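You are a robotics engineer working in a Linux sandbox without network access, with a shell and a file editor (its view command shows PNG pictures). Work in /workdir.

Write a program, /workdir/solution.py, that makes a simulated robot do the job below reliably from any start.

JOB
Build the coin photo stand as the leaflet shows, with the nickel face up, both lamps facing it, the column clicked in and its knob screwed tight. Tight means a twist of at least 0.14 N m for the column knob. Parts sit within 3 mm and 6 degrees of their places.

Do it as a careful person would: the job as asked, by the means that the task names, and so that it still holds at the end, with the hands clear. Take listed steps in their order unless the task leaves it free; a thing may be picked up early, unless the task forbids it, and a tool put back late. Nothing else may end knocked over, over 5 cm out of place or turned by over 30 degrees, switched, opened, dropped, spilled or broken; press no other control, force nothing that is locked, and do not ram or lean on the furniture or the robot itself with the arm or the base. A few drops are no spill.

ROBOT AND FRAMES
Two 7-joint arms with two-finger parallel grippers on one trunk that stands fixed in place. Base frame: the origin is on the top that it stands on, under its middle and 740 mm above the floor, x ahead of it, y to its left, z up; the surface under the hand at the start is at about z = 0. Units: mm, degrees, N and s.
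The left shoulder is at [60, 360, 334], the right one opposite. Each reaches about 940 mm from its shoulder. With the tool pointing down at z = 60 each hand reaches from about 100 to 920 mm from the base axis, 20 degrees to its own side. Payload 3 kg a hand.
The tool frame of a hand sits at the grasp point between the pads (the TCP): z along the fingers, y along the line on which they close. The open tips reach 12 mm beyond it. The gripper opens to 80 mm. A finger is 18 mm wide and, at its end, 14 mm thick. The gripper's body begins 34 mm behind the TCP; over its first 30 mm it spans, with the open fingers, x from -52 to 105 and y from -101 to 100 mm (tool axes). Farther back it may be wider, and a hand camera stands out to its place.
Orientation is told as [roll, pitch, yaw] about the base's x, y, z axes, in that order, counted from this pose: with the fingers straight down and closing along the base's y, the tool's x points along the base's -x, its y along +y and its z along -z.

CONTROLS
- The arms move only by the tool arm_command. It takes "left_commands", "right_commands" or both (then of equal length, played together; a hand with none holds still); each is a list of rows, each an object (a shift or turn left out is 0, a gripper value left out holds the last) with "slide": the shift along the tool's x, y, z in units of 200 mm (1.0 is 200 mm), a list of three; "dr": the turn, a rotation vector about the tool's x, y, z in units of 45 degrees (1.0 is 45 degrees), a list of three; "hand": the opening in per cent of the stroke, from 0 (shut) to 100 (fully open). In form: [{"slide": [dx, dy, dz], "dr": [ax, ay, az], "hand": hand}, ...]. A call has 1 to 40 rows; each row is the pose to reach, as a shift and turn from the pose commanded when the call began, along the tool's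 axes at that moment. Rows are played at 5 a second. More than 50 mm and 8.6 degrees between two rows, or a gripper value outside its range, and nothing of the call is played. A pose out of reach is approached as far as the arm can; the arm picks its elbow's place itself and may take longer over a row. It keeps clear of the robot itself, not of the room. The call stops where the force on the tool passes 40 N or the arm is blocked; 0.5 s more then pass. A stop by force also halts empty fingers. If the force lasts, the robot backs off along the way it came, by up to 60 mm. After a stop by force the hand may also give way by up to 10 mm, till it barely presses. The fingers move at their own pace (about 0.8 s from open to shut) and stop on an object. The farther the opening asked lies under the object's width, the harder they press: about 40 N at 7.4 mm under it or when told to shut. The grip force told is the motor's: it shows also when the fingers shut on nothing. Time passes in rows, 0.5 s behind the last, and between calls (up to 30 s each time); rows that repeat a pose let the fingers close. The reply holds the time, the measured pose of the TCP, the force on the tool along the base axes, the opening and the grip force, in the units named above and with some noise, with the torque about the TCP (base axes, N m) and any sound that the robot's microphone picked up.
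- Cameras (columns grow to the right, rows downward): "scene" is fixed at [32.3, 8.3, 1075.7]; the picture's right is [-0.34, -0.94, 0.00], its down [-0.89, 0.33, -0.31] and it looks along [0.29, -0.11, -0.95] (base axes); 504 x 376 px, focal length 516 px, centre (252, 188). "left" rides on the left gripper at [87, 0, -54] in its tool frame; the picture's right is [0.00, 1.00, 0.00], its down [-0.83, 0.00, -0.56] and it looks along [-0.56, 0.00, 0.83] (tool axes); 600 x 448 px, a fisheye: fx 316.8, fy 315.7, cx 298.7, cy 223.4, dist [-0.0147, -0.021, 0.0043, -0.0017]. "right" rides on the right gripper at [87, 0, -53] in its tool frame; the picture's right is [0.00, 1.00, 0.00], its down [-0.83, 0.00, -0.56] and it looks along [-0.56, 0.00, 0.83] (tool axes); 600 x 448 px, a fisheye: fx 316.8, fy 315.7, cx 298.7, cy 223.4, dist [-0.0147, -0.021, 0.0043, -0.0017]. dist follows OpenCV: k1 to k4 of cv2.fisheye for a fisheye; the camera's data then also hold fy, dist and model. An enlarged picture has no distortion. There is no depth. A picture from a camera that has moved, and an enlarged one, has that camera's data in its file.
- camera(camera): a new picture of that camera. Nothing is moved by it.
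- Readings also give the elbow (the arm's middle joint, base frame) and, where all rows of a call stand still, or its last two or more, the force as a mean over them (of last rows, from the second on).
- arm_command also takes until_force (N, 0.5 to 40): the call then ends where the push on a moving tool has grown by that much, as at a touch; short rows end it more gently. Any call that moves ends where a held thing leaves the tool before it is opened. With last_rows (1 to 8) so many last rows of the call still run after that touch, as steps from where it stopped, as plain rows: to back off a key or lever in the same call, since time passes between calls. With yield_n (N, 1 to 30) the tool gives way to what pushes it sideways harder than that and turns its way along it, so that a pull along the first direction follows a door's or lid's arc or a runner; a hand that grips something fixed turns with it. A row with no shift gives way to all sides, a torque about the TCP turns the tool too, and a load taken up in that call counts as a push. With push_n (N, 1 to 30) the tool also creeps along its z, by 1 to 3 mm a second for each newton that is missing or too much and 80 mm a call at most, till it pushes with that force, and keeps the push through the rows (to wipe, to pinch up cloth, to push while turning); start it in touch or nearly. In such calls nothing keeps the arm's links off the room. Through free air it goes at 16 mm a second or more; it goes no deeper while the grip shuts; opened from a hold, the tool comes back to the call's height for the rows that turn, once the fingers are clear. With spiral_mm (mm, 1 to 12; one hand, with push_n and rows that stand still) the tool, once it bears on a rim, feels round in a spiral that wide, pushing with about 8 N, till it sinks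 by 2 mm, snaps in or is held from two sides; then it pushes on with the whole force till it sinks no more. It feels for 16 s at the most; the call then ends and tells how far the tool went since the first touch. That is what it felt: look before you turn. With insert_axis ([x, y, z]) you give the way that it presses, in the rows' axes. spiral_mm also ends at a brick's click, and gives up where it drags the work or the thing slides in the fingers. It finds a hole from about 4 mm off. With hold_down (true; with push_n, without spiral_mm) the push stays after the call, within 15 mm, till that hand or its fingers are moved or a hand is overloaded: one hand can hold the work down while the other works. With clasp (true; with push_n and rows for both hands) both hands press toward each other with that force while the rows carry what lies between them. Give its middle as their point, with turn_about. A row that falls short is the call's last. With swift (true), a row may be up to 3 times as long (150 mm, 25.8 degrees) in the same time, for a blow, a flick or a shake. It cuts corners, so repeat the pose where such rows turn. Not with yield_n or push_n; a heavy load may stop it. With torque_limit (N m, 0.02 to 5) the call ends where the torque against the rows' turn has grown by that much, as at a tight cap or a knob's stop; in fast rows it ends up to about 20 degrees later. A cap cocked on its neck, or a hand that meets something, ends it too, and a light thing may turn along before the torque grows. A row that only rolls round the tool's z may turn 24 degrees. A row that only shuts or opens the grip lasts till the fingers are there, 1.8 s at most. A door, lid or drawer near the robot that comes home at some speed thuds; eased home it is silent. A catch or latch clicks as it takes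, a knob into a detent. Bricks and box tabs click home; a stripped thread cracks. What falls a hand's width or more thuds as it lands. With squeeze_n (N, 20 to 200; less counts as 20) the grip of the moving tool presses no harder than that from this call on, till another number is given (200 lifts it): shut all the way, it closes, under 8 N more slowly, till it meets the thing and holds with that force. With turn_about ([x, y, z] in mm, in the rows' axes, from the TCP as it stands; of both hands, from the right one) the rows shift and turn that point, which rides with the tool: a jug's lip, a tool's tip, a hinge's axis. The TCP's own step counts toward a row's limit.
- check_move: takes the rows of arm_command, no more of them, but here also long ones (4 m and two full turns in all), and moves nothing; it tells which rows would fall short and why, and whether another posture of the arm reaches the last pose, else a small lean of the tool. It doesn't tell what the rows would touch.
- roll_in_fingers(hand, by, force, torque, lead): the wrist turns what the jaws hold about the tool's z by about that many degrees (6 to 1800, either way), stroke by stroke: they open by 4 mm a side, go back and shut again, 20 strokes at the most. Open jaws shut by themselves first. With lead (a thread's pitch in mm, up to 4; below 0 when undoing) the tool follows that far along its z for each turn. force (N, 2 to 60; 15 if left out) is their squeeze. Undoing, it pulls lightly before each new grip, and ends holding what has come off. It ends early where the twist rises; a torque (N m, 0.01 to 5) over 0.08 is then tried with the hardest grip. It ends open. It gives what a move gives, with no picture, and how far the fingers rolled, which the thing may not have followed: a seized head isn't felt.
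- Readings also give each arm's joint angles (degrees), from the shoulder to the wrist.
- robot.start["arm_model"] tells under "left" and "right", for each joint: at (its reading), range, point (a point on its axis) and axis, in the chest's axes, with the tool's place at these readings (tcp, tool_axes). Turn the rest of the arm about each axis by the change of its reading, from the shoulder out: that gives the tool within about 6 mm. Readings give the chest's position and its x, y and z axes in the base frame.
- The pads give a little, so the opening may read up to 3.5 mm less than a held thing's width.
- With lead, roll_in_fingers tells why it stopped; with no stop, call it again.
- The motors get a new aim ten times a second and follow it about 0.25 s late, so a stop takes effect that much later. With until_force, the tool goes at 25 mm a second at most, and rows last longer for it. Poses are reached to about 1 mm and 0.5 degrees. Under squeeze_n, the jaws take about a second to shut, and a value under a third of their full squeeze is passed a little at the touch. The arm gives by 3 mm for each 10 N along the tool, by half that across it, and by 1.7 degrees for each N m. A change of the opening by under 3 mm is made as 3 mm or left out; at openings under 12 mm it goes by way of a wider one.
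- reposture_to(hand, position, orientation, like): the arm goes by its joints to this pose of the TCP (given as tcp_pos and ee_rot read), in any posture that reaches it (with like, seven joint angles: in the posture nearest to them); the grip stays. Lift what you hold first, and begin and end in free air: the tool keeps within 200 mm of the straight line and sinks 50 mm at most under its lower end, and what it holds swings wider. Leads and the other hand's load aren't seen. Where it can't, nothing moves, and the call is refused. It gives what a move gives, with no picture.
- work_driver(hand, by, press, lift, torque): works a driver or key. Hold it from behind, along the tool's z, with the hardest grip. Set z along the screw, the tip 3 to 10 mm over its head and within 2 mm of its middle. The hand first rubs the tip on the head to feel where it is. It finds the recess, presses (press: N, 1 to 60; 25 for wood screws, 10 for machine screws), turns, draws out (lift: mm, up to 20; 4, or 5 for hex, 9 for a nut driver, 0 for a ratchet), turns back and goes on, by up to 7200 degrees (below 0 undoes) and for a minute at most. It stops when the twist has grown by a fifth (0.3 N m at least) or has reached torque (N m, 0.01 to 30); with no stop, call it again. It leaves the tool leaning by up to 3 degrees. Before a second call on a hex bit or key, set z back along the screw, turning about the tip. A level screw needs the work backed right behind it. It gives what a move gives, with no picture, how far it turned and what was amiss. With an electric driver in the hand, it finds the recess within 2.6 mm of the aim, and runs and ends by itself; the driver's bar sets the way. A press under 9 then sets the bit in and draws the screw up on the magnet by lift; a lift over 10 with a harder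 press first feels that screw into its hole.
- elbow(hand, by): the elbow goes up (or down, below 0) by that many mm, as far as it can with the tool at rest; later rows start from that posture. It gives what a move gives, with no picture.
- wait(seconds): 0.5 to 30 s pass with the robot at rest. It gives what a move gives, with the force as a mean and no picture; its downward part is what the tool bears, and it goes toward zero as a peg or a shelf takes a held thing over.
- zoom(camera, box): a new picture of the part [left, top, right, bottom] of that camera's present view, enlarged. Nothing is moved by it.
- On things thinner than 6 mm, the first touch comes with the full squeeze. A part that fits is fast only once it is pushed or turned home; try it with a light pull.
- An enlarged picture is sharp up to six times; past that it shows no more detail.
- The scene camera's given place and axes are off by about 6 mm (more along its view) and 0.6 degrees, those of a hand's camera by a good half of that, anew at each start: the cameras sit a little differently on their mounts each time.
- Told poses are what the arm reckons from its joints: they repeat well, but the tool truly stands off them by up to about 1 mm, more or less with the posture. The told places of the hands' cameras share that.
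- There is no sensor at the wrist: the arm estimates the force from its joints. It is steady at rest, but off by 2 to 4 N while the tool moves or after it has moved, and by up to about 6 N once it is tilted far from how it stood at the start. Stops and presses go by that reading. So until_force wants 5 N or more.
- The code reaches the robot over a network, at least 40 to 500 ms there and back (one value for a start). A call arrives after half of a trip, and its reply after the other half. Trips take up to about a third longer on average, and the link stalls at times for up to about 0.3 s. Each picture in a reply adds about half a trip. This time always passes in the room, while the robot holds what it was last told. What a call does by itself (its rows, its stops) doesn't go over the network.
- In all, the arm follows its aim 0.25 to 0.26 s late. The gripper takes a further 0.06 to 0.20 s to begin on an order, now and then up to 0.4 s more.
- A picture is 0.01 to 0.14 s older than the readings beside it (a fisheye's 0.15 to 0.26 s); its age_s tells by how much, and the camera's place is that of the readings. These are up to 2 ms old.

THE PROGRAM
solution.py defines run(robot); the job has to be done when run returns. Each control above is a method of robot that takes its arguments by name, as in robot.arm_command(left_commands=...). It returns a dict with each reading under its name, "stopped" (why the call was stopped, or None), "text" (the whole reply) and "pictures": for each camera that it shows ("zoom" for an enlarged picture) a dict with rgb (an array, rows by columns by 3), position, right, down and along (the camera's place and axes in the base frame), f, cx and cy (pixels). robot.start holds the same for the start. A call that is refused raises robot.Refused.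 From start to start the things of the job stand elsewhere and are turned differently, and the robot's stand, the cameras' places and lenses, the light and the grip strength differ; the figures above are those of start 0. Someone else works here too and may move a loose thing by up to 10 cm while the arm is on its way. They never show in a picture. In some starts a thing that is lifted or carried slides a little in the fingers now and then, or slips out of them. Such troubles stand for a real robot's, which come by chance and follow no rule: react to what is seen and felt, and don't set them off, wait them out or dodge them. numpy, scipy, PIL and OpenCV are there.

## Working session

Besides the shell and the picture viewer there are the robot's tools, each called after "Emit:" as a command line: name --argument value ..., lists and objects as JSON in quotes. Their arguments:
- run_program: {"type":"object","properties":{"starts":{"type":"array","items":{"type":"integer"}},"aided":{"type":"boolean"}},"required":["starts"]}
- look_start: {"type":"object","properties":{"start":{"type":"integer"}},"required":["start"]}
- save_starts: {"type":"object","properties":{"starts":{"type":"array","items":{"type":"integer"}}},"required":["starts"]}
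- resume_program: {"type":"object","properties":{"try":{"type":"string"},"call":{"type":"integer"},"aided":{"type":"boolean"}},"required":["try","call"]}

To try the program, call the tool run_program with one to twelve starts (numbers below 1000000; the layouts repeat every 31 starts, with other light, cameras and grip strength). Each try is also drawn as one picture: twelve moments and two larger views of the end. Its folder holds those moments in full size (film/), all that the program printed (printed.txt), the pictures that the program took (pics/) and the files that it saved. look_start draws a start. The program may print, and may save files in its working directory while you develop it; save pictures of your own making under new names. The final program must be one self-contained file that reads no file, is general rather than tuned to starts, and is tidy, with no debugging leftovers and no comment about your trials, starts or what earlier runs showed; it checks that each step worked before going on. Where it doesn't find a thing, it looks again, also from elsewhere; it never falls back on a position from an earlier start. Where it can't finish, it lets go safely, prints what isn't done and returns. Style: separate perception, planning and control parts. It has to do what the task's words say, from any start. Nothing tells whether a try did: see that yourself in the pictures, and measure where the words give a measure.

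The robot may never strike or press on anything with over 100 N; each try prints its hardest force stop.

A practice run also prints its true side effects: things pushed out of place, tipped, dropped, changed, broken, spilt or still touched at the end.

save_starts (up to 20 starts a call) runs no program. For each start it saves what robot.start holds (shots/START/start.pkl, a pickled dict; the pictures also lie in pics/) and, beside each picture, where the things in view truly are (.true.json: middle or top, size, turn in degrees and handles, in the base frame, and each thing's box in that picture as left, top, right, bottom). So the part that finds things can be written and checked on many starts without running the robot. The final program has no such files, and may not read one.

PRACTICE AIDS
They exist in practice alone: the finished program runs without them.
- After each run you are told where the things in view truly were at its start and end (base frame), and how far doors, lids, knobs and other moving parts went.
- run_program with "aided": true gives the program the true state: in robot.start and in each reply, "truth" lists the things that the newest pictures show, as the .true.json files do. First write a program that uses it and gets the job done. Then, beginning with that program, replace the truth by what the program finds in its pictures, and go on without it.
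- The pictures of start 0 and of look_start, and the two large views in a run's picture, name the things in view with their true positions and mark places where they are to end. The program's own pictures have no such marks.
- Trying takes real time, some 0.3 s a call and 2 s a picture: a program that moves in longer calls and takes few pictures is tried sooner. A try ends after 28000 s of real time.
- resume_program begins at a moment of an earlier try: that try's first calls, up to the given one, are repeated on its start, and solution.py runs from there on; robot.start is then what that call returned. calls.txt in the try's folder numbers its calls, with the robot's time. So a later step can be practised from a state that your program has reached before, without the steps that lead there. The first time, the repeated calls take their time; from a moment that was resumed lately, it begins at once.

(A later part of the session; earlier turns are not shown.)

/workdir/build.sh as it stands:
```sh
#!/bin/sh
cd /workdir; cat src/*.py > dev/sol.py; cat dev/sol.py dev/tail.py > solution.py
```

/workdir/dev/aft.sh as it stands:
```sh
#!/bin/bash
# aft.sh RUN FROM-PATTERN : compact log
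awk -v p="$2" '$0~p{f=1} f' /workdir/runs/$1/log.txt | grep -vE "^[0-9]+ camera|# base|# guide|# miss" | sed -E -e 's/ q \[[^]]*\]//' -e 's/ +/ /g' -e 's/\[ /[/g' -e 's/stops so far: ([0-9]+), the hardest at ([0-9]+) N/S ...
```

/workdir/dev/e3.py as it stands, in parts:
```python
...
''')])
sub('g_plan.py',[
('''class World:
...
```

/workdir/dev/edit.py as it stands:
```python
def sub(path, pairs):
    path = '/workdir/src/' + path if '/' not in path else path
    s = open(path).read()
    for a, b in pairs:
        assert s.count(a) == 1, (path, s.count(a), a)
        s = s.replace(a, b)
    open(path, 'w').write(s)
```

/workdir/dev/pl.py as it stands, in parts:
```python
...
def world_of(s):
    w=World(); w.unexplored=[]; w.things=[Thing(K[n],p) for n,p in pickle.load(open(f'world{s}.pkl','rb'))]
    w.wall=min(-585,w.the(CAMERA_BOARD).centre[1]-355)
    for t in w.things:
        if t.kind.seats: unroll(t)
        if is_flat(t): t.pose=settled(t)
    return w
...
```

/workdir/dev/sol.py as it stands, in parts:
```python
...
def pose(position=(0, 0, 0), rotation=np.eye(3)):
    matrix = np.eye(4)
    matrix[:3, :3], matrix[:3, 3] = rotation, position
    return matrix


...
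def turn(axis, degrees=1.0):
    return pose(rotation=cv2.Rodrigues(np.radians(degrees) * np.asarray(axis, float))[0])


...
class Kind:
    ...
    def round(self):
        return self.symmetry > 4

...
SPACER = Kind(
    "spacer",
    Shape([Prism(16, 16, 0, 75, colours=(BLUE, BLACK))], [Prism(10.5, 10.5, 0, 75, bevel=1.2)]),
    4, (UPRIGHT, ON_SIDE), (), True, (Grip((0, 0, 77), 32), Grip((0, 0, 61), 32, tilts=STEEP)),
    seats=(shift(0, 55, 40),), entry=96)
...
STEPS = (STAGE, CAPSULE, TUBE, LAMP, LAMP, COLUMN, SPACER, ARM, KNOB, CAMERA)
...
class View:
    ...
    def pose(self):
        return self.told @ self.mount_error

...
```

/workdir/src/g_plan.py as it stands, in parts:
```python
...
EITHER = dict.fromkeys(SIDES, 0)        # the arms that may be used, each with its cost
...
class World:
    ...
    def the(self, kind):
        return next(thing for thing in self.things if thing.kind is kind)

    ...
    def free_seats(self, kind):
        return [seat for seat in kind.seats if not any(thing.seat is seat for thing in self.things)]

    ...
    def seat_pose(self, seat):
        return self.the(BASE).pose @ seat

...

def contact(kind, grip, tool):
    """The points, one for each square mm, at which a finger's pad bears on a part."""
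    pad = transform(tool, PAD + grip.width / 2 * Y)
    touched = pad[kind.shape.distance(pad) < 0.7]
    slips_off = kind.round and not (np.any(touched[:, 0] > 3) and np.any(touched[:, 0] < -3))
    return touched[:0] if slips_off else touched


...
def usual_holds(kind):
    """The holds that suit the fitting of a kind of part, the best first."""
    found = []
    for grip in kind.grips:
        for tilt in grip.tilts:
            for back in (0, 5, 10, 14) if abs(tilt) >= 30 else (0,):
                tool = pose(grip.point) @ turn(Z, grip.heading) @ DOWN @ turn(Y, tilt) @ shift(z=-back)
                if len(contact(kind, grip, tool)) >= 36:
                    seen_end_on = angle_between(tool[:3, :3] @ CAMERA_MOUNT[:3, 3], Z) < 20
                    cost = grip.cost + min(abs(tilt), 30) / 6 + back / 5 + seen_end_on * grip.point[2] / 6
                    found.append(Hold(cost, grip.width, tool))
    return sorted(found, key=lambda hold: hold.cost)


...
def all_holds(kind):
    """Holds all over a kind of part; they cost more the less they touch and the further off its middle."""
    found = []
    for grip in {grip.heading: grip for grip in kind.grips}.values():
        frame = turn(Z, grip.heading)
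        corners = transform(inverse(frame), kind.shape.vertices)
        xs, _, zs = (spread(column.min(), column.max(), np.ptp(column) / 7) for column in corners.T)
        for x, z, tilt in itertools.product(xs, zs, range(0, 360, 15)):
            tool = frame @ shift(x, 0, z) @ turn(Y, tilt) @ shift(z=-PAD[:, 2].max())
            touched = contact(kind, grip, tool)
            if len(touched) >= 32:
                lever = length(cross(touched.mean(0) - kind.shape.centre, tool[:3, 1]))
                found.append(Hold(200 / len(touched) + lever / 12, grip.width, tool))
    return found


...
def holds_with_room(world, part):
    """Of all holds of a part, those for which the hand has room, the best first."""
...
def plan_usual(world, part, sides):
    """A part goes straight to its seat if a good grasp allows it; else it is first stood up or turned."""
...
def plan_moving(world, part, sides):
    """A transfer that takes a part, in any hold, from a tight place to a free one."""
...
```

```bash
cd /workdir/dev && export OMP_NUM_THREADS=1 && python3 - <<'EOF'
from edit import sub
sub('g_plan.py',[
('''def contact(kind, grip, tool):''','''def contact(kind, width, tool):'''),
('''PAD + grip.width / 2 * Y)''','''PAD + width / 2 * Y)'''),
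('''len(contact(kind, grip, tool)) >= 36''','''len(contact(kind, grip.width, tool)) >= 36'''),
('''    found = []
    for grip in {grip.heading: grip for grip in kind.grips}.values():
        frame = turn(Z, grip.heading)
''','''    across = [(turn(Z, heading), width) for heading, width in {(grip.heading, grip.width) for grip in kind.grips}]
    end_to_end = [(pose(kind.shape.centre) @ turn(X, 90), kind.shape.high[2])] * kind.reversible
    found = []
    for frame, width in across + end_to_end:
'''),
('''            touched = contact(kind, grip, tool)''','''            touched = contact(kind, width, tool)'''),
('''lever / 12, grip.width, tool))''','''lever / 12, width, tool))'''),
])
EOF
cd ..; ./build.sh; cd dev; python3 pl.py 20; python3 - <<'EOF'
from pl import *
w=world_of(20)
for k in STEPS[:6]:
    part=next(t for t in w.things if t.kind is k and t.seat is None); part.seat=w.free_seats(k)[0]; part.pose=w.seat_pose(part.seat)
sp=w.the(SPACER); t=time.time()
print(len(all_holds(SPACER)),time.time()-t)
print(plan_usual(w,sp,EITHER),time.time()-t)
H=holds_with_room(w,sp); print(len(H),time.time()-t,[(h.width,round(h.cost,1)) for h in H[:20]])
tr=plan_moving(w,sp,EITHER); print(tr,time.time()-t)
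EOF
```

```text
20 44s stag r c3 t0/0 r211 0+0s | caps>[550. 182.] r c11 t19/17 r122 21+0s | caps l c3 t0/0 r312 1+0s | tube r c1 t0/0 r212 0+0s | lamp r c1 t0/0 r111 0+0s | lamp l c1 t0/0 r222 0+0s | colu l c1 t0/0 r121 0+0s | spac>[544. 143.] r c4 t5/15 r213 15+0s | spac>[550. 180.] l c11 t45/45 r321 2+0s | spac l c3 t0/0 r132 0+0s | arm l c3 t0/0 r112 0+0s | knob l c4 t0/0 r122 0+0s | came l c1 t0/0 r112 0+0s
2340 0.1851191520690918
None 3.358968496322632
664 13.800244808197021 [(np.float64(75.0), np.float64(0.7)), (np.float64(75.0), np.float64(0.7)), (np.float64(75.0), np.float64(0.7)), (np.float64(75.0), np.float64(0.7)), (np.float64(75.0), np.float64(0.8)), (np.float64(75.0), np.float64(0.8)), (np.float64(75.0), np.float64(0.8)), (np.float64(75.0), np.float64(0.8)), (np.float64(75.0), np.float64(1.0)), (np.float64(75.0), np.float64(1.0)), (np.float64(75.0), np.float64(1.0)), (np.float64(75.0), np.float64(1.0)), (np.float64(75.0), np.float64(1.0)), (np.float64(75.0), np.float64(1.0)), (np.float64(75.0), np.float64(1.0)), (np.float64(75.0), np.float64(1.0)), (np.float64(75.0), np.float64(1.1)), (np.float64(75.0), np.float64(1.1)), (np.float64(75.0), np.float64(1.1)), (np.float64(75.0), np.float64(1.1))]
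Transfer(pick=Grasp(side='right', tool=array([[  -0.99,    0.16,    0.06,  468.97],
       [   0.16,    0.99,   -0.06, -276.98],
       [  -0.07,   -0.05,   -1.  ,   22.24],
       [   0.  ,    0.  ,    0.  ,    1.  ]]), posture=array([ 18.32,  21.95,  -7.95, 151.28, -15.95,   4.21,  36.  ]), opening=np.float64(88.0), cost=np.float64(1.4205066040745706)), place=Grasp(side='right', tool=array([[ -0.95,   0.16,   0.26, 551.57],
       [  0.16,   0.99,  -0.04, 179.74],
       [ -0.26,  -0.  ,  -0.97,  17.97],
       [  0.  ,   0.  ,   0.  ,   1.  ]]), posture=array([ 44.79,  54.88,   5.23,  84.16, -29.23,  36.31,  80.  ]), opening=np.float64(88.0), cost=np.float64(1.6309137822728126)), hold=Hold(cost=np.float64(0.7316315764039079), width=np.float64(75.0), tool=array([[ 0.26,  0.  ,  0.97, -1.97],
       [ 0.97,  0.  , -0.26, -1.6 ],
       [-0.  ,  1.  ,  0.  , 37.5 ],
       [ 0.  ,  0.  ,  0.  ,  1.  ]])), goal=array([[ -0.  ,  -0.99,   0.16, 543.83],
       [ -0.  ,   0.16,   0.99, 143.01],
       [ -1.  ,   0.  ,  -0.  ,  16.  ],
       [  0.  ,   0.  ,   0.  ,   1.  ]]), seat=None, cost=np.float64(3.7830519627512906)) 26.24533486366272
```

Emit:
run_program --starts '[20,16,18,19,51]'

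```text
start 20: the program ran to its end; ended at 1162 s after 606 calls; force stops 0; side effects: none; picture: runs/040_start20/film.png
truly, at the start (base frame, mm): photo stand base middle [351.0, -52.0, 20.0], turned -88.0 degrees; coin stage middle [315.0, 167.0, 18.0], turned 18.0 degrees; nickel capsule middle [223.0, 267.0, 11.0], turned 35.0 degrees; diffuser tube middle [397.0, 181.0, 28.0], turned -152.0 degrees; plug-in lamp middle [219.0, 224.0, 36.0], turned -70.0 degrees; plug-in lamp middle [449.0, 88.0, 44.0], turned -67.0 degrees; height spacer middle [467.0, -277.0, 21.0], turned 170.0 degrees; camera arm middle [219.0, -241.0, 18.0], turned -39.0 degrees; macro camera middle [346.0, -364.0, 49.0], turned -162.0 degrees; square column middle [398.0, -229.0, 80.0], turned -87.0 degrees; column knob middle [236.0, -333.0, 18.0], turned 3.0 degrees; photo stand leaflet middle [618.0, -146.0, 133.0], turned -95.0 degrees; camera parts board middle [332.0, -298.0, 14.0], turned -87.0 degrees; stage parts board middle [340.0, 181.0, 11.0], turned -89.0 degrees
truly, at the end (base frame, mm): photo stand base middle [352.0, -52.0, 20.0], turned -88.0 degrees; coin stage middle [330.0, -53.0, 28.0], turned -85.0 degrees; nickel capsule middle [331.0, -53.0, 39.0], turned -77.0 degrees; diffuser tube middle [330.0, -52.0, 44.0], turned -76.0 degrees; plug-in lamp middle [327.0, 13.0, 46.0], turned 3.0 degrees; plug-in lamp middle [332.0, -118.0, 46.0], turned -178.0 degrees; height spacer middle [406.0, -50.0, 78.0], turned -88.0 degrees; camera arm middle [367.0, -51.0, 125.0], turned -88.0 degrees; macro camera middle [330.0, -52.0, 130.0], turned 81.0 degrees; column knob middle [407.0, -50.0, 146.0], turned 124.0 degrees
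Trying again: the knob is not where it was.
The stand is built.

start 16: the program ran to its end; ended at 1233 s after 811 calls; force stops 1, the hardest at 40 N; side effects: none; picture: runs/040_start16/film.png
truly, at the start (base frame, mm): photo stand base middle [308.0, -50.0, 20.0], turned 169.0 degrees; coin stage middle [306.0, 172.0, 18.0], turned 26.0 degrees; nickel capsule middle [254.0, 303.0, 12.0], turned -76.0 degrees; diffuser tube middle [385.0, 140.0, 28.0], turned -90.0 degrees; plug-in lamp middle [311.0, 321.0, 36.0], turned 2.0 degrees; plug-in lamp middle [392.0, 282.0, 44.0], turned 48.0 degrees; height spacer middle [431.0, -374.0, 46.0], turned 7.0 degrees; camera arm middle [390.0, -204.0, 14.0], turned 90.0 degrees; macro camera middle [233.0, -259.0, 49.0], turned 96.0 degrees; square column middle [398.0, -273.0, 80.0], turned -93.0 degrees; column knob middle [240.0, -413.0, 18.0], turned -20.0 degrees; photo stand leaflet middle [585.0, -179.0, 133.0], turned -90.0 degrees; camera parts board middle [325.0, -335.0, 14.0], turned -93.0 degrees; stage parts board middle [335.0, 195.0, 11.0], turned -90.0 degrees
truly, at the end (base frame, mm): photo stand base middle [307.0, -51.0, 20.0], turned 169.0 degrees; coin stage middle [312.0, -29.0, 28.0], turned -155.0 degrees; nickel capsule middle [311.0, -28.0, 39.0], turned -105.0 degrees; diffuser tube middle [312.0, -28.0, 44.0], turned -26.0 degrees; plug-in lamp middle [247.0, -16.0, 46.0], turned 79.0 degrees; plug-in lamp middle [376.0, -41.0, 46.0], turned -101.0 degrees; height spacer middle [297.0, -105.0, 78.0], turned -101.0 degrees; camera arm middle [305.0, -65.0, 124.0], turned 169.0 degrees; macro camera middle [233.0, -259.0, 49.0], turned 96.0 degrees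; column knob middle [297.0, -105.0, 147.0], turned -178.0 degrees
Trying again: the camera arm is not where it was.
Trying again: the knob is stuck in its seat.
Trying again: the knob is stuck in its seat.
Trying again: the knob is stuck in its seat.
Trying again: the knob is stuck in its seat.
Trying again: the knob is stuck in its seat.
Trying again: the knob is stuck in its seat.
Trying again: the knob is stuck in its seat.
Trying again: the knob is stuck in its seat.
Trying again: the knob is stuck in its seat.
Trying again: the knob is stuck in its seat.
Stopped: a step failed too often. Not done: knob, macro camera.

start 18: the program ran to its end; ended at 1777 s after 904 calls; force stops 0; side effects: none; picture: runs/040_start18/film.png
truly, at the start (base frame, mm): photo stand base middle [343.0, -37.0, 20.0], turned -168.0 degrees; coin stage middle [231.0, 172.0, 18.0], turned -31.0 degrees; nickel capsule middle [220.0, 307.0, 10.0], turned -69.0 degrees; diffuser tube middle [373.0, 221.0, 28.0], turned 134.0 degrees; plug-in lamp middle [293.0, 286.0, 16.0], turned 115.0 degrees; plug-in lamp middle [437.0, 263.0, 44.0], turned 79.0 degrees; height spacer middle [421.0, -305.0, 46.0], turned 127.0 degrees; camera arm middle [330.0, -240.0, 18.0], turned 0.0 degrees; macro camera middle [348.0, -454.0, 19.0], turned 179.0 degrees; square column middle [405.0, -205.0, 80.0], turned -90.0 degrees; column knob middle [241.0, -286.0, 18.0], turned -91.0 degrees; camera parts board middle [335.0, -270.0, 14.0], turned -90.0 degrees; photo stand leaflet middle [628.0, -17.0, 133.0], turned -95.0 degrees; stage parts board middle [339.0, 252.0, 11.0], turned -90.0 degrees
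truly, at the end (base frame, mm): photo stand base middle [343.0, -37.0, 20.0], turned -168.0 degrees; coin stage middle [338.0, -16.0, 28.0], turned 146.0 degrees; nickel capsule middle [338.0, -15.0, 39.0], turned -5.0 degrees; diffuser tube middle [338.0, -16.0, 44.0], turned 85.0 degrees; plug-in lamp middle [403.0, -2.0, 46.0], turned -78.0 degrees; plug-in lamp middle [274.0, -29.0, 46.0], turned 102.0 degrees; height spacer middle [354.0, -91.0, 78.0], turned -169.0 degrees; camera arm middle [346.0, -52.0, 125.0], turned -169.0 degrees; macro camera middle [339.0, -16.0, 130.0], turned 118.0 degrees; column knob middle [354.0, -91.0, 146.0], turned -4.0 degrees
Trying again: the diffuser tube is not where it was.
Trying again: the lamp is not where it was.
Trying again: the spacer is not where it was.
Trying again: the macro camera is not where it was.
Trying again: the macro camera is not where it was.
Trying again: the macro camera is not where it was.
Trying again: the macro camera is not where it was.
The stand is built.

start 19: the program ran to its end; ended at 1163 s after 735 calls; force stops 0; side effects: none; picture: runs/040_start19/film.png
truly, at the start (base frame, mm): photo stand base middle [315.0, -64.0, 20.0], turned 150.0 degrees; coin stage middle [305.0, 158.0, 18.0], turned -112.0 degrees; nickel capsule middle [215.0, 247.0, 10.0], turned 180.0 degrees; diffuser tube middle [394.0, 163.0, 28.0], turned -110.0 degrees; plug-in lamp middle [317.0, 378.0, 18.0], turned 109.0 degrees; plug-in lamp middle [393.0, 354.0, 8.0], turned -156.0 degrees; height spacer middle [443.0, -312.0, 46.0], turned -116.0 degrees; camera arm middle [209.0, -248.0, 17.0], turned -67.0 degrees; macro camera middle [453.0, -425.0, 49.0], turned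 -31.0 degrees; square column middle [405.0, -255.0, 80.0], turned -90.0 degrees; column knob middle [265.0, -394.0, 18.0], turned -161.0 degrees; photo stand leaflet middle [618.0, -30.0, 133.0], turned -102.0 degrees; camera parts board middle [335.0, -320.0, 14.0], turned -90.0 degrees; stage parts board middle [335.0, 195.0, 11.0], turned -90.0 degrees
truly, at the end (base frame, mm): photo stand base middle [314.0, -65.0, 20.0], turned 150.0 degrees; coin stage middle [325.0, -45.0, 28.0], turned -66.0 degrees; nickel capsule middle [324.0, -45.0, 39.0], turned -89.0 degrees; diffuser tube middle [325.0, -45.0, 44.0], turned -50.0 degrees; plug-in lamp middle [269.0, -12.0, 46.0], turned 60.0 degrees; plug-in lamp middle [382.0, -79.0, 46.0], turned -120.0 degrees; height spacer middle [286.0, -112.0, 78.0], turned -30.0 degrees; camera arm middle [307.0, -78.0, 125.0], turned 150.0 degrees; macro camera middle [325.0, -46.0, 130.0], turned -17.0 degrees; column knob middle [287.0, -112.0, 146.0], turned 87.0 degrees
Trying again: the diffuser tube is not where it was.
Trying again: the knob is not where it was.
The stand is built.

start 51: the program ran to its end; ended at 1098 s after 582 calls; force stops 0; side effects: none; picture: runs/040_start51/film.png
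truly, at the start (base frame, mm): photo stand base middle [351.0, -52.0, 20.0], turned -88.0 degrees; coin stage middle [315.0, 167.0, 18.0], turned 18.0 degrees; nickel capsule middle [223.0, 267.0, 11.0], turned 35.0 degrees; diffuser tube middle [397.0, 181.0, 28.0], turned -152.0 degrees; plug-in lamp middle [219.0, 224.0, 36.0], turned -70.0 degrees; plug-in lamp middle [449.0, 88.0, 44.0], turned -67.0 degrees; height spacer middle [467.0, -277.0, 21.0], turned 170.0 degrees; camera arm middle [219.0, -241.0, 18.0], turned -39.0 degrees; macro camera middle [346.0, -364.0, 49.0], turned -162.0 degrees; square column middle [398.0, -229.0, 80.0], turned -87.0 degrees; column knob middle [236.0, -333.0, 18.0], turned 3.0 degrees; photo stand leaflet middle [618.0, -146.0, 133.0], turned -95.0 degrees; camera parts board middle [332.0, -298.0, 14.0], turned -87.0 degrees; stage parts board middle [340.0, 181.0, 11.0], turned -89.0 degrees
truly, at the end (base frame, mm): photo stand base middle [352.0, -52.0, 20.0], turned -88.0 degrees; coin stage middle [330.0, -52.0, 28.0], turned 96.0 degrees; nickel capsule middle [330.0, -52.0, 39.0], turned -110.0 degrees; diffuser tube middle [329.0, -52.0, 44.0], turned -75.0 degrees; plug-in lamp middle [327.0, 14.0, 46.0], turned 2.0 degrees; plug-in lamp middle [332.0, -118.0, 46.0], turned -178.0 degrees; height spacer middle [406.0, -50.0, 78.0], turned -178.0 degrees; camera arm middle [367.0, -51.0, 125.0], turned -88.0 degrees; macro camera middle [330.0, -52.0, 130.0], turned 21.0 degrees; column knob middle [407.0, -50.0, 146.0], turned -25.0 degrees
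The stand is built.
```

```bash
cd /workdir && W=330 dev/aft.sh 040_start16 "== knob 0" | head -90
```

```text
 # == knob 0
518 t713 repo l [281.5 -339.1 232.5] [0. -12. -120.] w 57.0 g 0.1 F [-0.3 -0.3 2.9] M [0.04 0.07 0.1 ] S1:40
 # inspect 0.71 [0.34 -0.35 0.02]
 # plan [239.82 -413.53 17.09] [-0. -0. 1.] left 30.0 9.6 30.0 [550. 160. 0.]
522 t718 arm_ l n1 [282.4 -339.1 232.3] [0. -12. -120.] w 47.0 g 0.1 F [-0.4 -0.2 2.4] M [0.11 0.14 0.09] S1:40
523 t720 repo l [482.6 -126.1 312.6] [0. -5. -75.] w 47.0 g 0.0 F [-0.8 -1.5 2.2] M [0.17 -0.11 0.19] S1:40
524 t722 repo l [546.4 135.6 370.7] [1. -2. -27.] w 47.0 g 0.1 F [0.1 -0.8 1.7] M [-0.01 0.11 0.12] S1:40
525 t723 repo l [478. 360. 394.7] [-0. -0. 21.] w 47.0 g 0.1 F [0. -1.6 1.5] M [0.19 -0.05 0.17] S1:40
526 t726 repo l [578.5 87. 342.8] [-4. 3. 19.] w 47.0 g 0.2 F [-0.3 -1. 2.1] M [0.06 -0.06 0.23] S1:40
527 t728 repo l [485.7 -221.9 220.4] [-7. 14. 19.] w 47.0 g 0.1 F [-0.8 0.7 1.8] M [0.03 0.03 0.08] S1:40
528 t730 repo l [243.3 -412.3 57.4] [0. 30. 30.] w 47.0 g 0.1 F [-0.4 -0.4 2.2] M [0.07 -0.06 0.12] S1:40
 # inspect 0.66 [-0.12 0.1 0.05]
532 t734 arm_ l n1 [241.8 -412. 52.9] [-0. 30. 30.] w 47.0 g 0.1 F [-0.3 -0.5 2.8] M [0.14 0.06 0.23] S1:40
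533 t735 arm_ l n5 il_force=10 [242.2 -411.9 27.8] [-0. 30. 30.] w 47.0 g 0.0 F [-1. -1.6 2.1] M [0.14 -0.06 0.15] S1:40
534 t737 arm_ l n4 queeze_n=40.0 [241.9 -412. 27.6] [-0. 30. 30.] w 32.5 g 28.7 F [-0.9 -1.3 2.4] M [0.12 -0.03 0.13] S1:40
535 t739 arm_ l n6 [242.3 -412.2 57.4] [-0. 30. 30.] w 32.5 g 29.2 F [-1. -0.1 -0.2] M [-0.04 -0.01 0.08] S1:40
536 t740 arm_ l n1 [242.1 -411.5 86.8] [0. 30. 30.] w 32.5 g 28.5 F [-0.8 -2.4 0.5] M [0.26 -0.11 0.03] S1:40
537 t741 repo l [359.9 -287.9 237.4] [-4. 16. 21.] w 32.2 g 28.2 F [-0.4 -1.7 1.4] M [0.22 0.02 0. ] S1:40
538 t744 repo l [427.2 -89.8 349.4] [-2. 4. 20.] w 32.2 g 27.8 F [-1.9 -2.1 1.2] M [0.24 -0.2 0.11] S1:40
539 t746 repo l [404.4 123.2 393.9] [0. 0. 22.] w 32.2 g 27.8 F [-0.8 -2.1 1.9] M [0.21 -0.26 0.01] S1:40
540 t748 repo l [551.8 160.3 177.3] [-0. 30. 15.] w 32.2 g 27.8 F [-1.2 -0.9 2.9] M [0.05 -0.16 0.14] S1:40
541 t750 repo l [552.4 161.5 47.6] [-0. 30. 15.] w 32.2 g 27.6 F [-1.1 -1.3 1.9] M [0.18 -0.04 0.07] S1:40
 # held 0.79 [1.05 0.28 -0.68 0.18 -0.01 0.1 ]
546 t754 arm_ l n5 [553.4 161.1 23.4] [-0. 30. 15.] w 32.2 g 27.9 F [-1. -0.9 2.2] M [0.03 0.01 0.04] S1:40
547 t756 arm_ l n7 il_force=9 [553.9 161.1 19.3] [-0. 30. 15.] w 32.2 g 28.0 F [-1.7 -1.1 3.5] M [0.11 -0.24 0.08] STOP S1:40
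 # down [0.28 0.13 0.85 -0.21 -0.11 0.1 ]
549 t758 arm_ l n1 [553.2 161.1 19.2] [-0. 30. 15.] w 47.2 g 0.1 F [-1.5 -1.4 3.2] M [0.11 -0.26 0.03] S1:40
550 t760 arm_ l n5 [553.6 161. 44.6] [-0. 30. 15.] w 47.2 g 0.1 F [-1. -1.2 -0.1] M [0.13 0.03 0.07] S1:40
551 t761 arm_ l n1 [553.7 161. 74. ] [-0. 30. 15.] w 47.2 g 0.0 F [-0.5 -1.6 0.4] M [0.09 0.08 -0.03] S1:40
 # == knob 1
552 t763 repo l [552.8 159.7 102.9] [0. -12. 0.] w 47.2 g 0.0 F [0. -0.4 1.2] M [0.15 -0.14 0.14] S1:40
 # inspect 0.74 [0.68 1.17 0.1 ]
 # plan [550.68 161.17 9.1 ] [-0. -0. 1.] left 0.0 3.26 0.03 seat
556 t766 arm_ l n1 [552.9 159.8 103. ] [0. -12. 0.] w 47.2 g 0.1 F [-0.1 -0.4 1.1] M [0.15 -0.13 0.14] S1:40
557 t767 repo l [553.1 160.2 162.6] [0. -12. 0.] w 47.2 g 0.2 F [-0.6 -0.9 1.5] M [0.24 -0.16 0.02] S1:40
558 t770 repo l [555.5 159.9 105.3] [6. -1. -75.] w 47.2 g 0.0 F [-1.3 -1.2 4.3] M [0.19 -0.14 0.1 ] S1:40
559 t773 repo l [551.1 161.2 45.5] [0. 0. -150.] w 47.2 g 0.2 F [-0.6 -1.1 2.3] M [0.13 -0.11 0.05] S1:40
 # inspect 0.76 [0.25 -0.17 0.02]
563 t776 arm_ l n2 [550.7 161.4 40.3] [0. 0. -150.] w 47.2 g 0.0 F [-0.7 -1. 2.3] M [0.24 -0.16 0. ] S1:40
564 t777 arm_ l n5 il_force=10 [550.8 161.2 14.8] [0. 0. -150.] w 47.2 g 0.1 F [-0.5 -1.2 2.6] M [0.16 -0.11 0.16] S1:40
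565 t779 arm_ l n4 queeze_n=40.0 [550.9 161.2 15. ] [0. 0. -150.] w 33.2 g 29.0 F [-0.8 -1. 2.9] M [0.16 -0.12 0.15] S1:40
566 t781 arm_ l n6 [550.7 161.4 45.2] [0. 0. -150.] w 33.2 g 28.9 F [-0.6 -1.2 1.4] M [0.08 -0.03 -0.04] S1:40
567 t782 arm_ l n1 [550.5 161.5 75.1] [0. 0. -150.] w 33.2 g 28.9 F [-0.6 -1.4 1.2] M [0.26 -0.07 0.1 ] S1:40
568 t783 repo l [557.8 272.7 247.5] [-1. 3. -114.] w 33.0 g 29.0 F [-0.3 -1. 1.7] M [0.06 -0.13 0.07] S1:40
569 t785 repo l [478. 360.1 394.8] [0. 0. -79.] w 33.0 g 29.4 F [1.7 0. 0.7] M [0.19 0.18 0.09] S1:40
570 t786 repo l [475.1 113.1 298.4] [1. 3. -90.] w 33.0 g 28.8 F [0. 0.4 2.3] M [-0.04 -0.04 0.06] S1:40
571 t788 repo l [297.3 -103.8 192. ] [-0. -0. -101.] w 33.0 g 28.8 F [0.7 0.2 2. ] M [0.03 0.01 0.16] S1:40
 # held 0.84 [0.43 0.12 -0.27 -0.19 -0.2 -0. ]
576 t792 arm_ l n4 [297. -104.9 173.4] [-0. 0. -101.] w 33.0 g 29.5 F [0.3 0.2 2.2] M [0.12 0.11 0.12] S1:40
 # held 0.83 [0.73 0.28 0.24 -0.08 -0.11 -0. ]
581 t796 arm_ l n1 [297.2 -106.1 168.9] [-0. 0. -101.] w 33.0 g 28.8 F [0.2 -0.9 3.1] M [0.19 0. 0.24] S1:40
582 t797 arm_ l n9 il_force=9 [297.6 -105.9 163. ] [-0. 0. -101.] w 33.0 g 28.8 F [0. -1.4 2.8] M [0.25 -0.1 0.1 ] STOP S1:40
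 # down [0.12 0.45 13.04 0.08 0.09 0.03]
584 t801 arm_ l n10 push_n=14.0 [297.5 -105.2 156.5] [-0. 0. -101.] w 32.8 g 28.8 F [-1.5 5.5 15.1] M [0.26 -0.05 0.12] S1:40
 # held 0.82 [1.2 -0.02 -0.67 0.06 -0.14 0. ]
 # gap [-1.73 0.21 7.11 0.13 0.05 0.13]
589 t870 roll l by=1800 force=20 torque=0.26 lead=1.0 [298. -104. 151.2] [-0. -1. 69.] w 50.5 g 0.0 F [-2.6 -1. 1. ] M [0.02 -0.27 -0.07] S1:40 fingers rolled: 1090.0 strokes: 7
590 t941 roll l by=1800 force=20 torque=0.26 lead=1.0 [296.2 -105.8 148.3] [0. -1. -14.] w 35.8 g 18.5 F [-1.9 0.2 1.3] M [0.03 -0.23 0.1 ] STOP S1:40 fingers rolled: 540.0 strokes: 4 stopped: the grip shut on nothing
591 t942 arm_ l n1 [296.2 -105.8 148.3] [0. -1. -14.] w 46.8 g 0.1 F [-1.3 -0.3 1.1] M [0.12 -0.18 -0.01] S1:40
592 t944 arm_ l n5 [296.3 -105.7 172.9] [0. -1. -14.] w 46.8 g 0.0 F [-1. -1. 0.1] M [0.18 -0.13 -0.02] S1:40
593 t945 arm_ l n1 [296.8 -105.4 204. ] [0. -1. -14.] w 46.8 g 0.1 F [-1.2 -1.4 0.6] M [0.16 -0.15 -0.06] S1:40
 # == knob 2
594 t947 repo l [300.7 -104.9 238.1] [0. -12. -0.] w 46.8 g 0.0 F [-1.3 -0.4 1.5] M [-0.01 -0.18 0.03] S1:40
 # inspect 0.72 [-1.02 0.58 2.43]
598 t952 repo l [298.8 -100.6 233.9] [0. -1. -75.] w 46.8 g 0.0 F [-1. -0.6 2.1] M [0.16 -0.01 0.09] S1:40
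599 t955 repo l [294.6 -105.8 241. ] [0. -12. -150.] w 46.8 g 0.2 F [-1.4 0.1 2.1] M [0.08 -0.24 -0.04] S1:40
 # inspect 0.74 [1.33 -0. 0.48]
 # plan [297.41 -104.38 146.12] [-0. 0.01 1. ] left 0.76 2.84 0.0 seat
603 t959 arm_ l n1 [294.6 -105.7 240.9] [0. -12. -150.] w 46.8 g 0.1 F [-1.7 0.2 2.3] M [0.07 -0.27 -0.04] S1:40
604 t962 repo l [297.5 -104.3 182.2] [0. -1. -101.] w 46.8 g 0.1 F [-1.3 -0.6 3.1] M [0.05 -0.08 0.13] S1:40
 # inspect 0.73 [0.42 0.8 0.33]
608 t964 arm_ l n2 [297.7 -104.3 177.4] [0. -1. -101.] w 46.8 g 0.0 F [-0.9 -0.5 3.5] M [0.05 -0.13 0.03] S1:40
609 t966 arm_ l n5 il_force=10 [297.6 -104.6 152. ] [0. -1. -101.] w 46.8 g 0.0 F [-0.7 -0.5 4. ] M [0.04 0.05 0.1 ] S1:40
610 t968 arm_ l n4 queeze_n=40.0 [297.7 -104.6 152.1] [-0. -1. -101.] w 32.8 g 29.1 F [-1.2 -0.6 3.8] M [0.1 -0.01 0.04] S1:40
611 t969 arm_ l n3 il_force=12 [297.6 -104.5 152. ] [-0. -1. -101.] w 32.8 g 28.7 F [-1. -0.8 3.4] M [0.08 -0.11 -0.06] STOP S1:40
613 t972 arm_ l n1 [297.6 -104.5 152. ] [-0. -1. -101.] w 46.8 g 0.1 F [-1.3 0.2 3.5] M [0.09 -0.11 -0.03] S1:40
 # SETBACK the knob is stuck in its seat
 # == knob 3
614 t974 arm_ l n9 [297.6 -104.3 191.9] [-0. -1. -101.] w 46.8 g 0.0 F [-0.4 1. 0.5] M [-0.02 -0.11 -0.09] S1:40
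615 t977 repo l [298.9 -103.8 213.8] [-5. -4. -155.] w 46.8 g 0.1 F [-1.4 -0.4 1.2] M [0.05 -0.14 0.03] S1:40
616 t980 repo l [295. -102.4 239.8] [-0. -12. 150.] w 46.8 g 0.1 F [-1.6 -0.2 1.6] M [0.02 -0.11 -0.07] S1:40
 # inspect 0.74 [0.44 -0.47 0.82]
620 t984 repo l [295.2 -107.9 237.2] [0. -6. -150.] w 46.8 g 0.1 F [-0.8 -1. 1.6] M [0.15 -0.12 0.06] S1:40
621 t986 repo l [297.6 -107.3 240.9] [-0. -12. -90.] w 46.8 g 0.0 F [-1.3 -0.4 1.8] M [0.18 -0.11 -0.02] S1:40
 # inspect 0.74 [-0.02 0.98 0.42]
 # plan [297.68 -104.51 146.29] [0.01 0. 1. ] left 0.34 2.95 0.0 seat
625 t990 arm_ l n1 [297.6 -107.4 240.9] [-0. -12. -90.] w 46.8 g 0.1 F [-1.4 -0.3 1.6] M [0.16 -0.1 -0.03] S1:40
626 t992 repo l [298. -104.7 182.1] [-0. -0. -146.] w 46.8 g 0.1 F [-0.8 0.2 2.3] M [0.04 -0.13 0.17] S1:40
 # inspect 0.77 [1. 0.4 0.45]
630 t994 arm_ l n2 [297.7 -104.3 176.8] [-0. -0. -146.] w 46.8 g 0.1 F [-0.7 -0.2 2.6] M [-0.01 -0.01 0.09] S1:40
```

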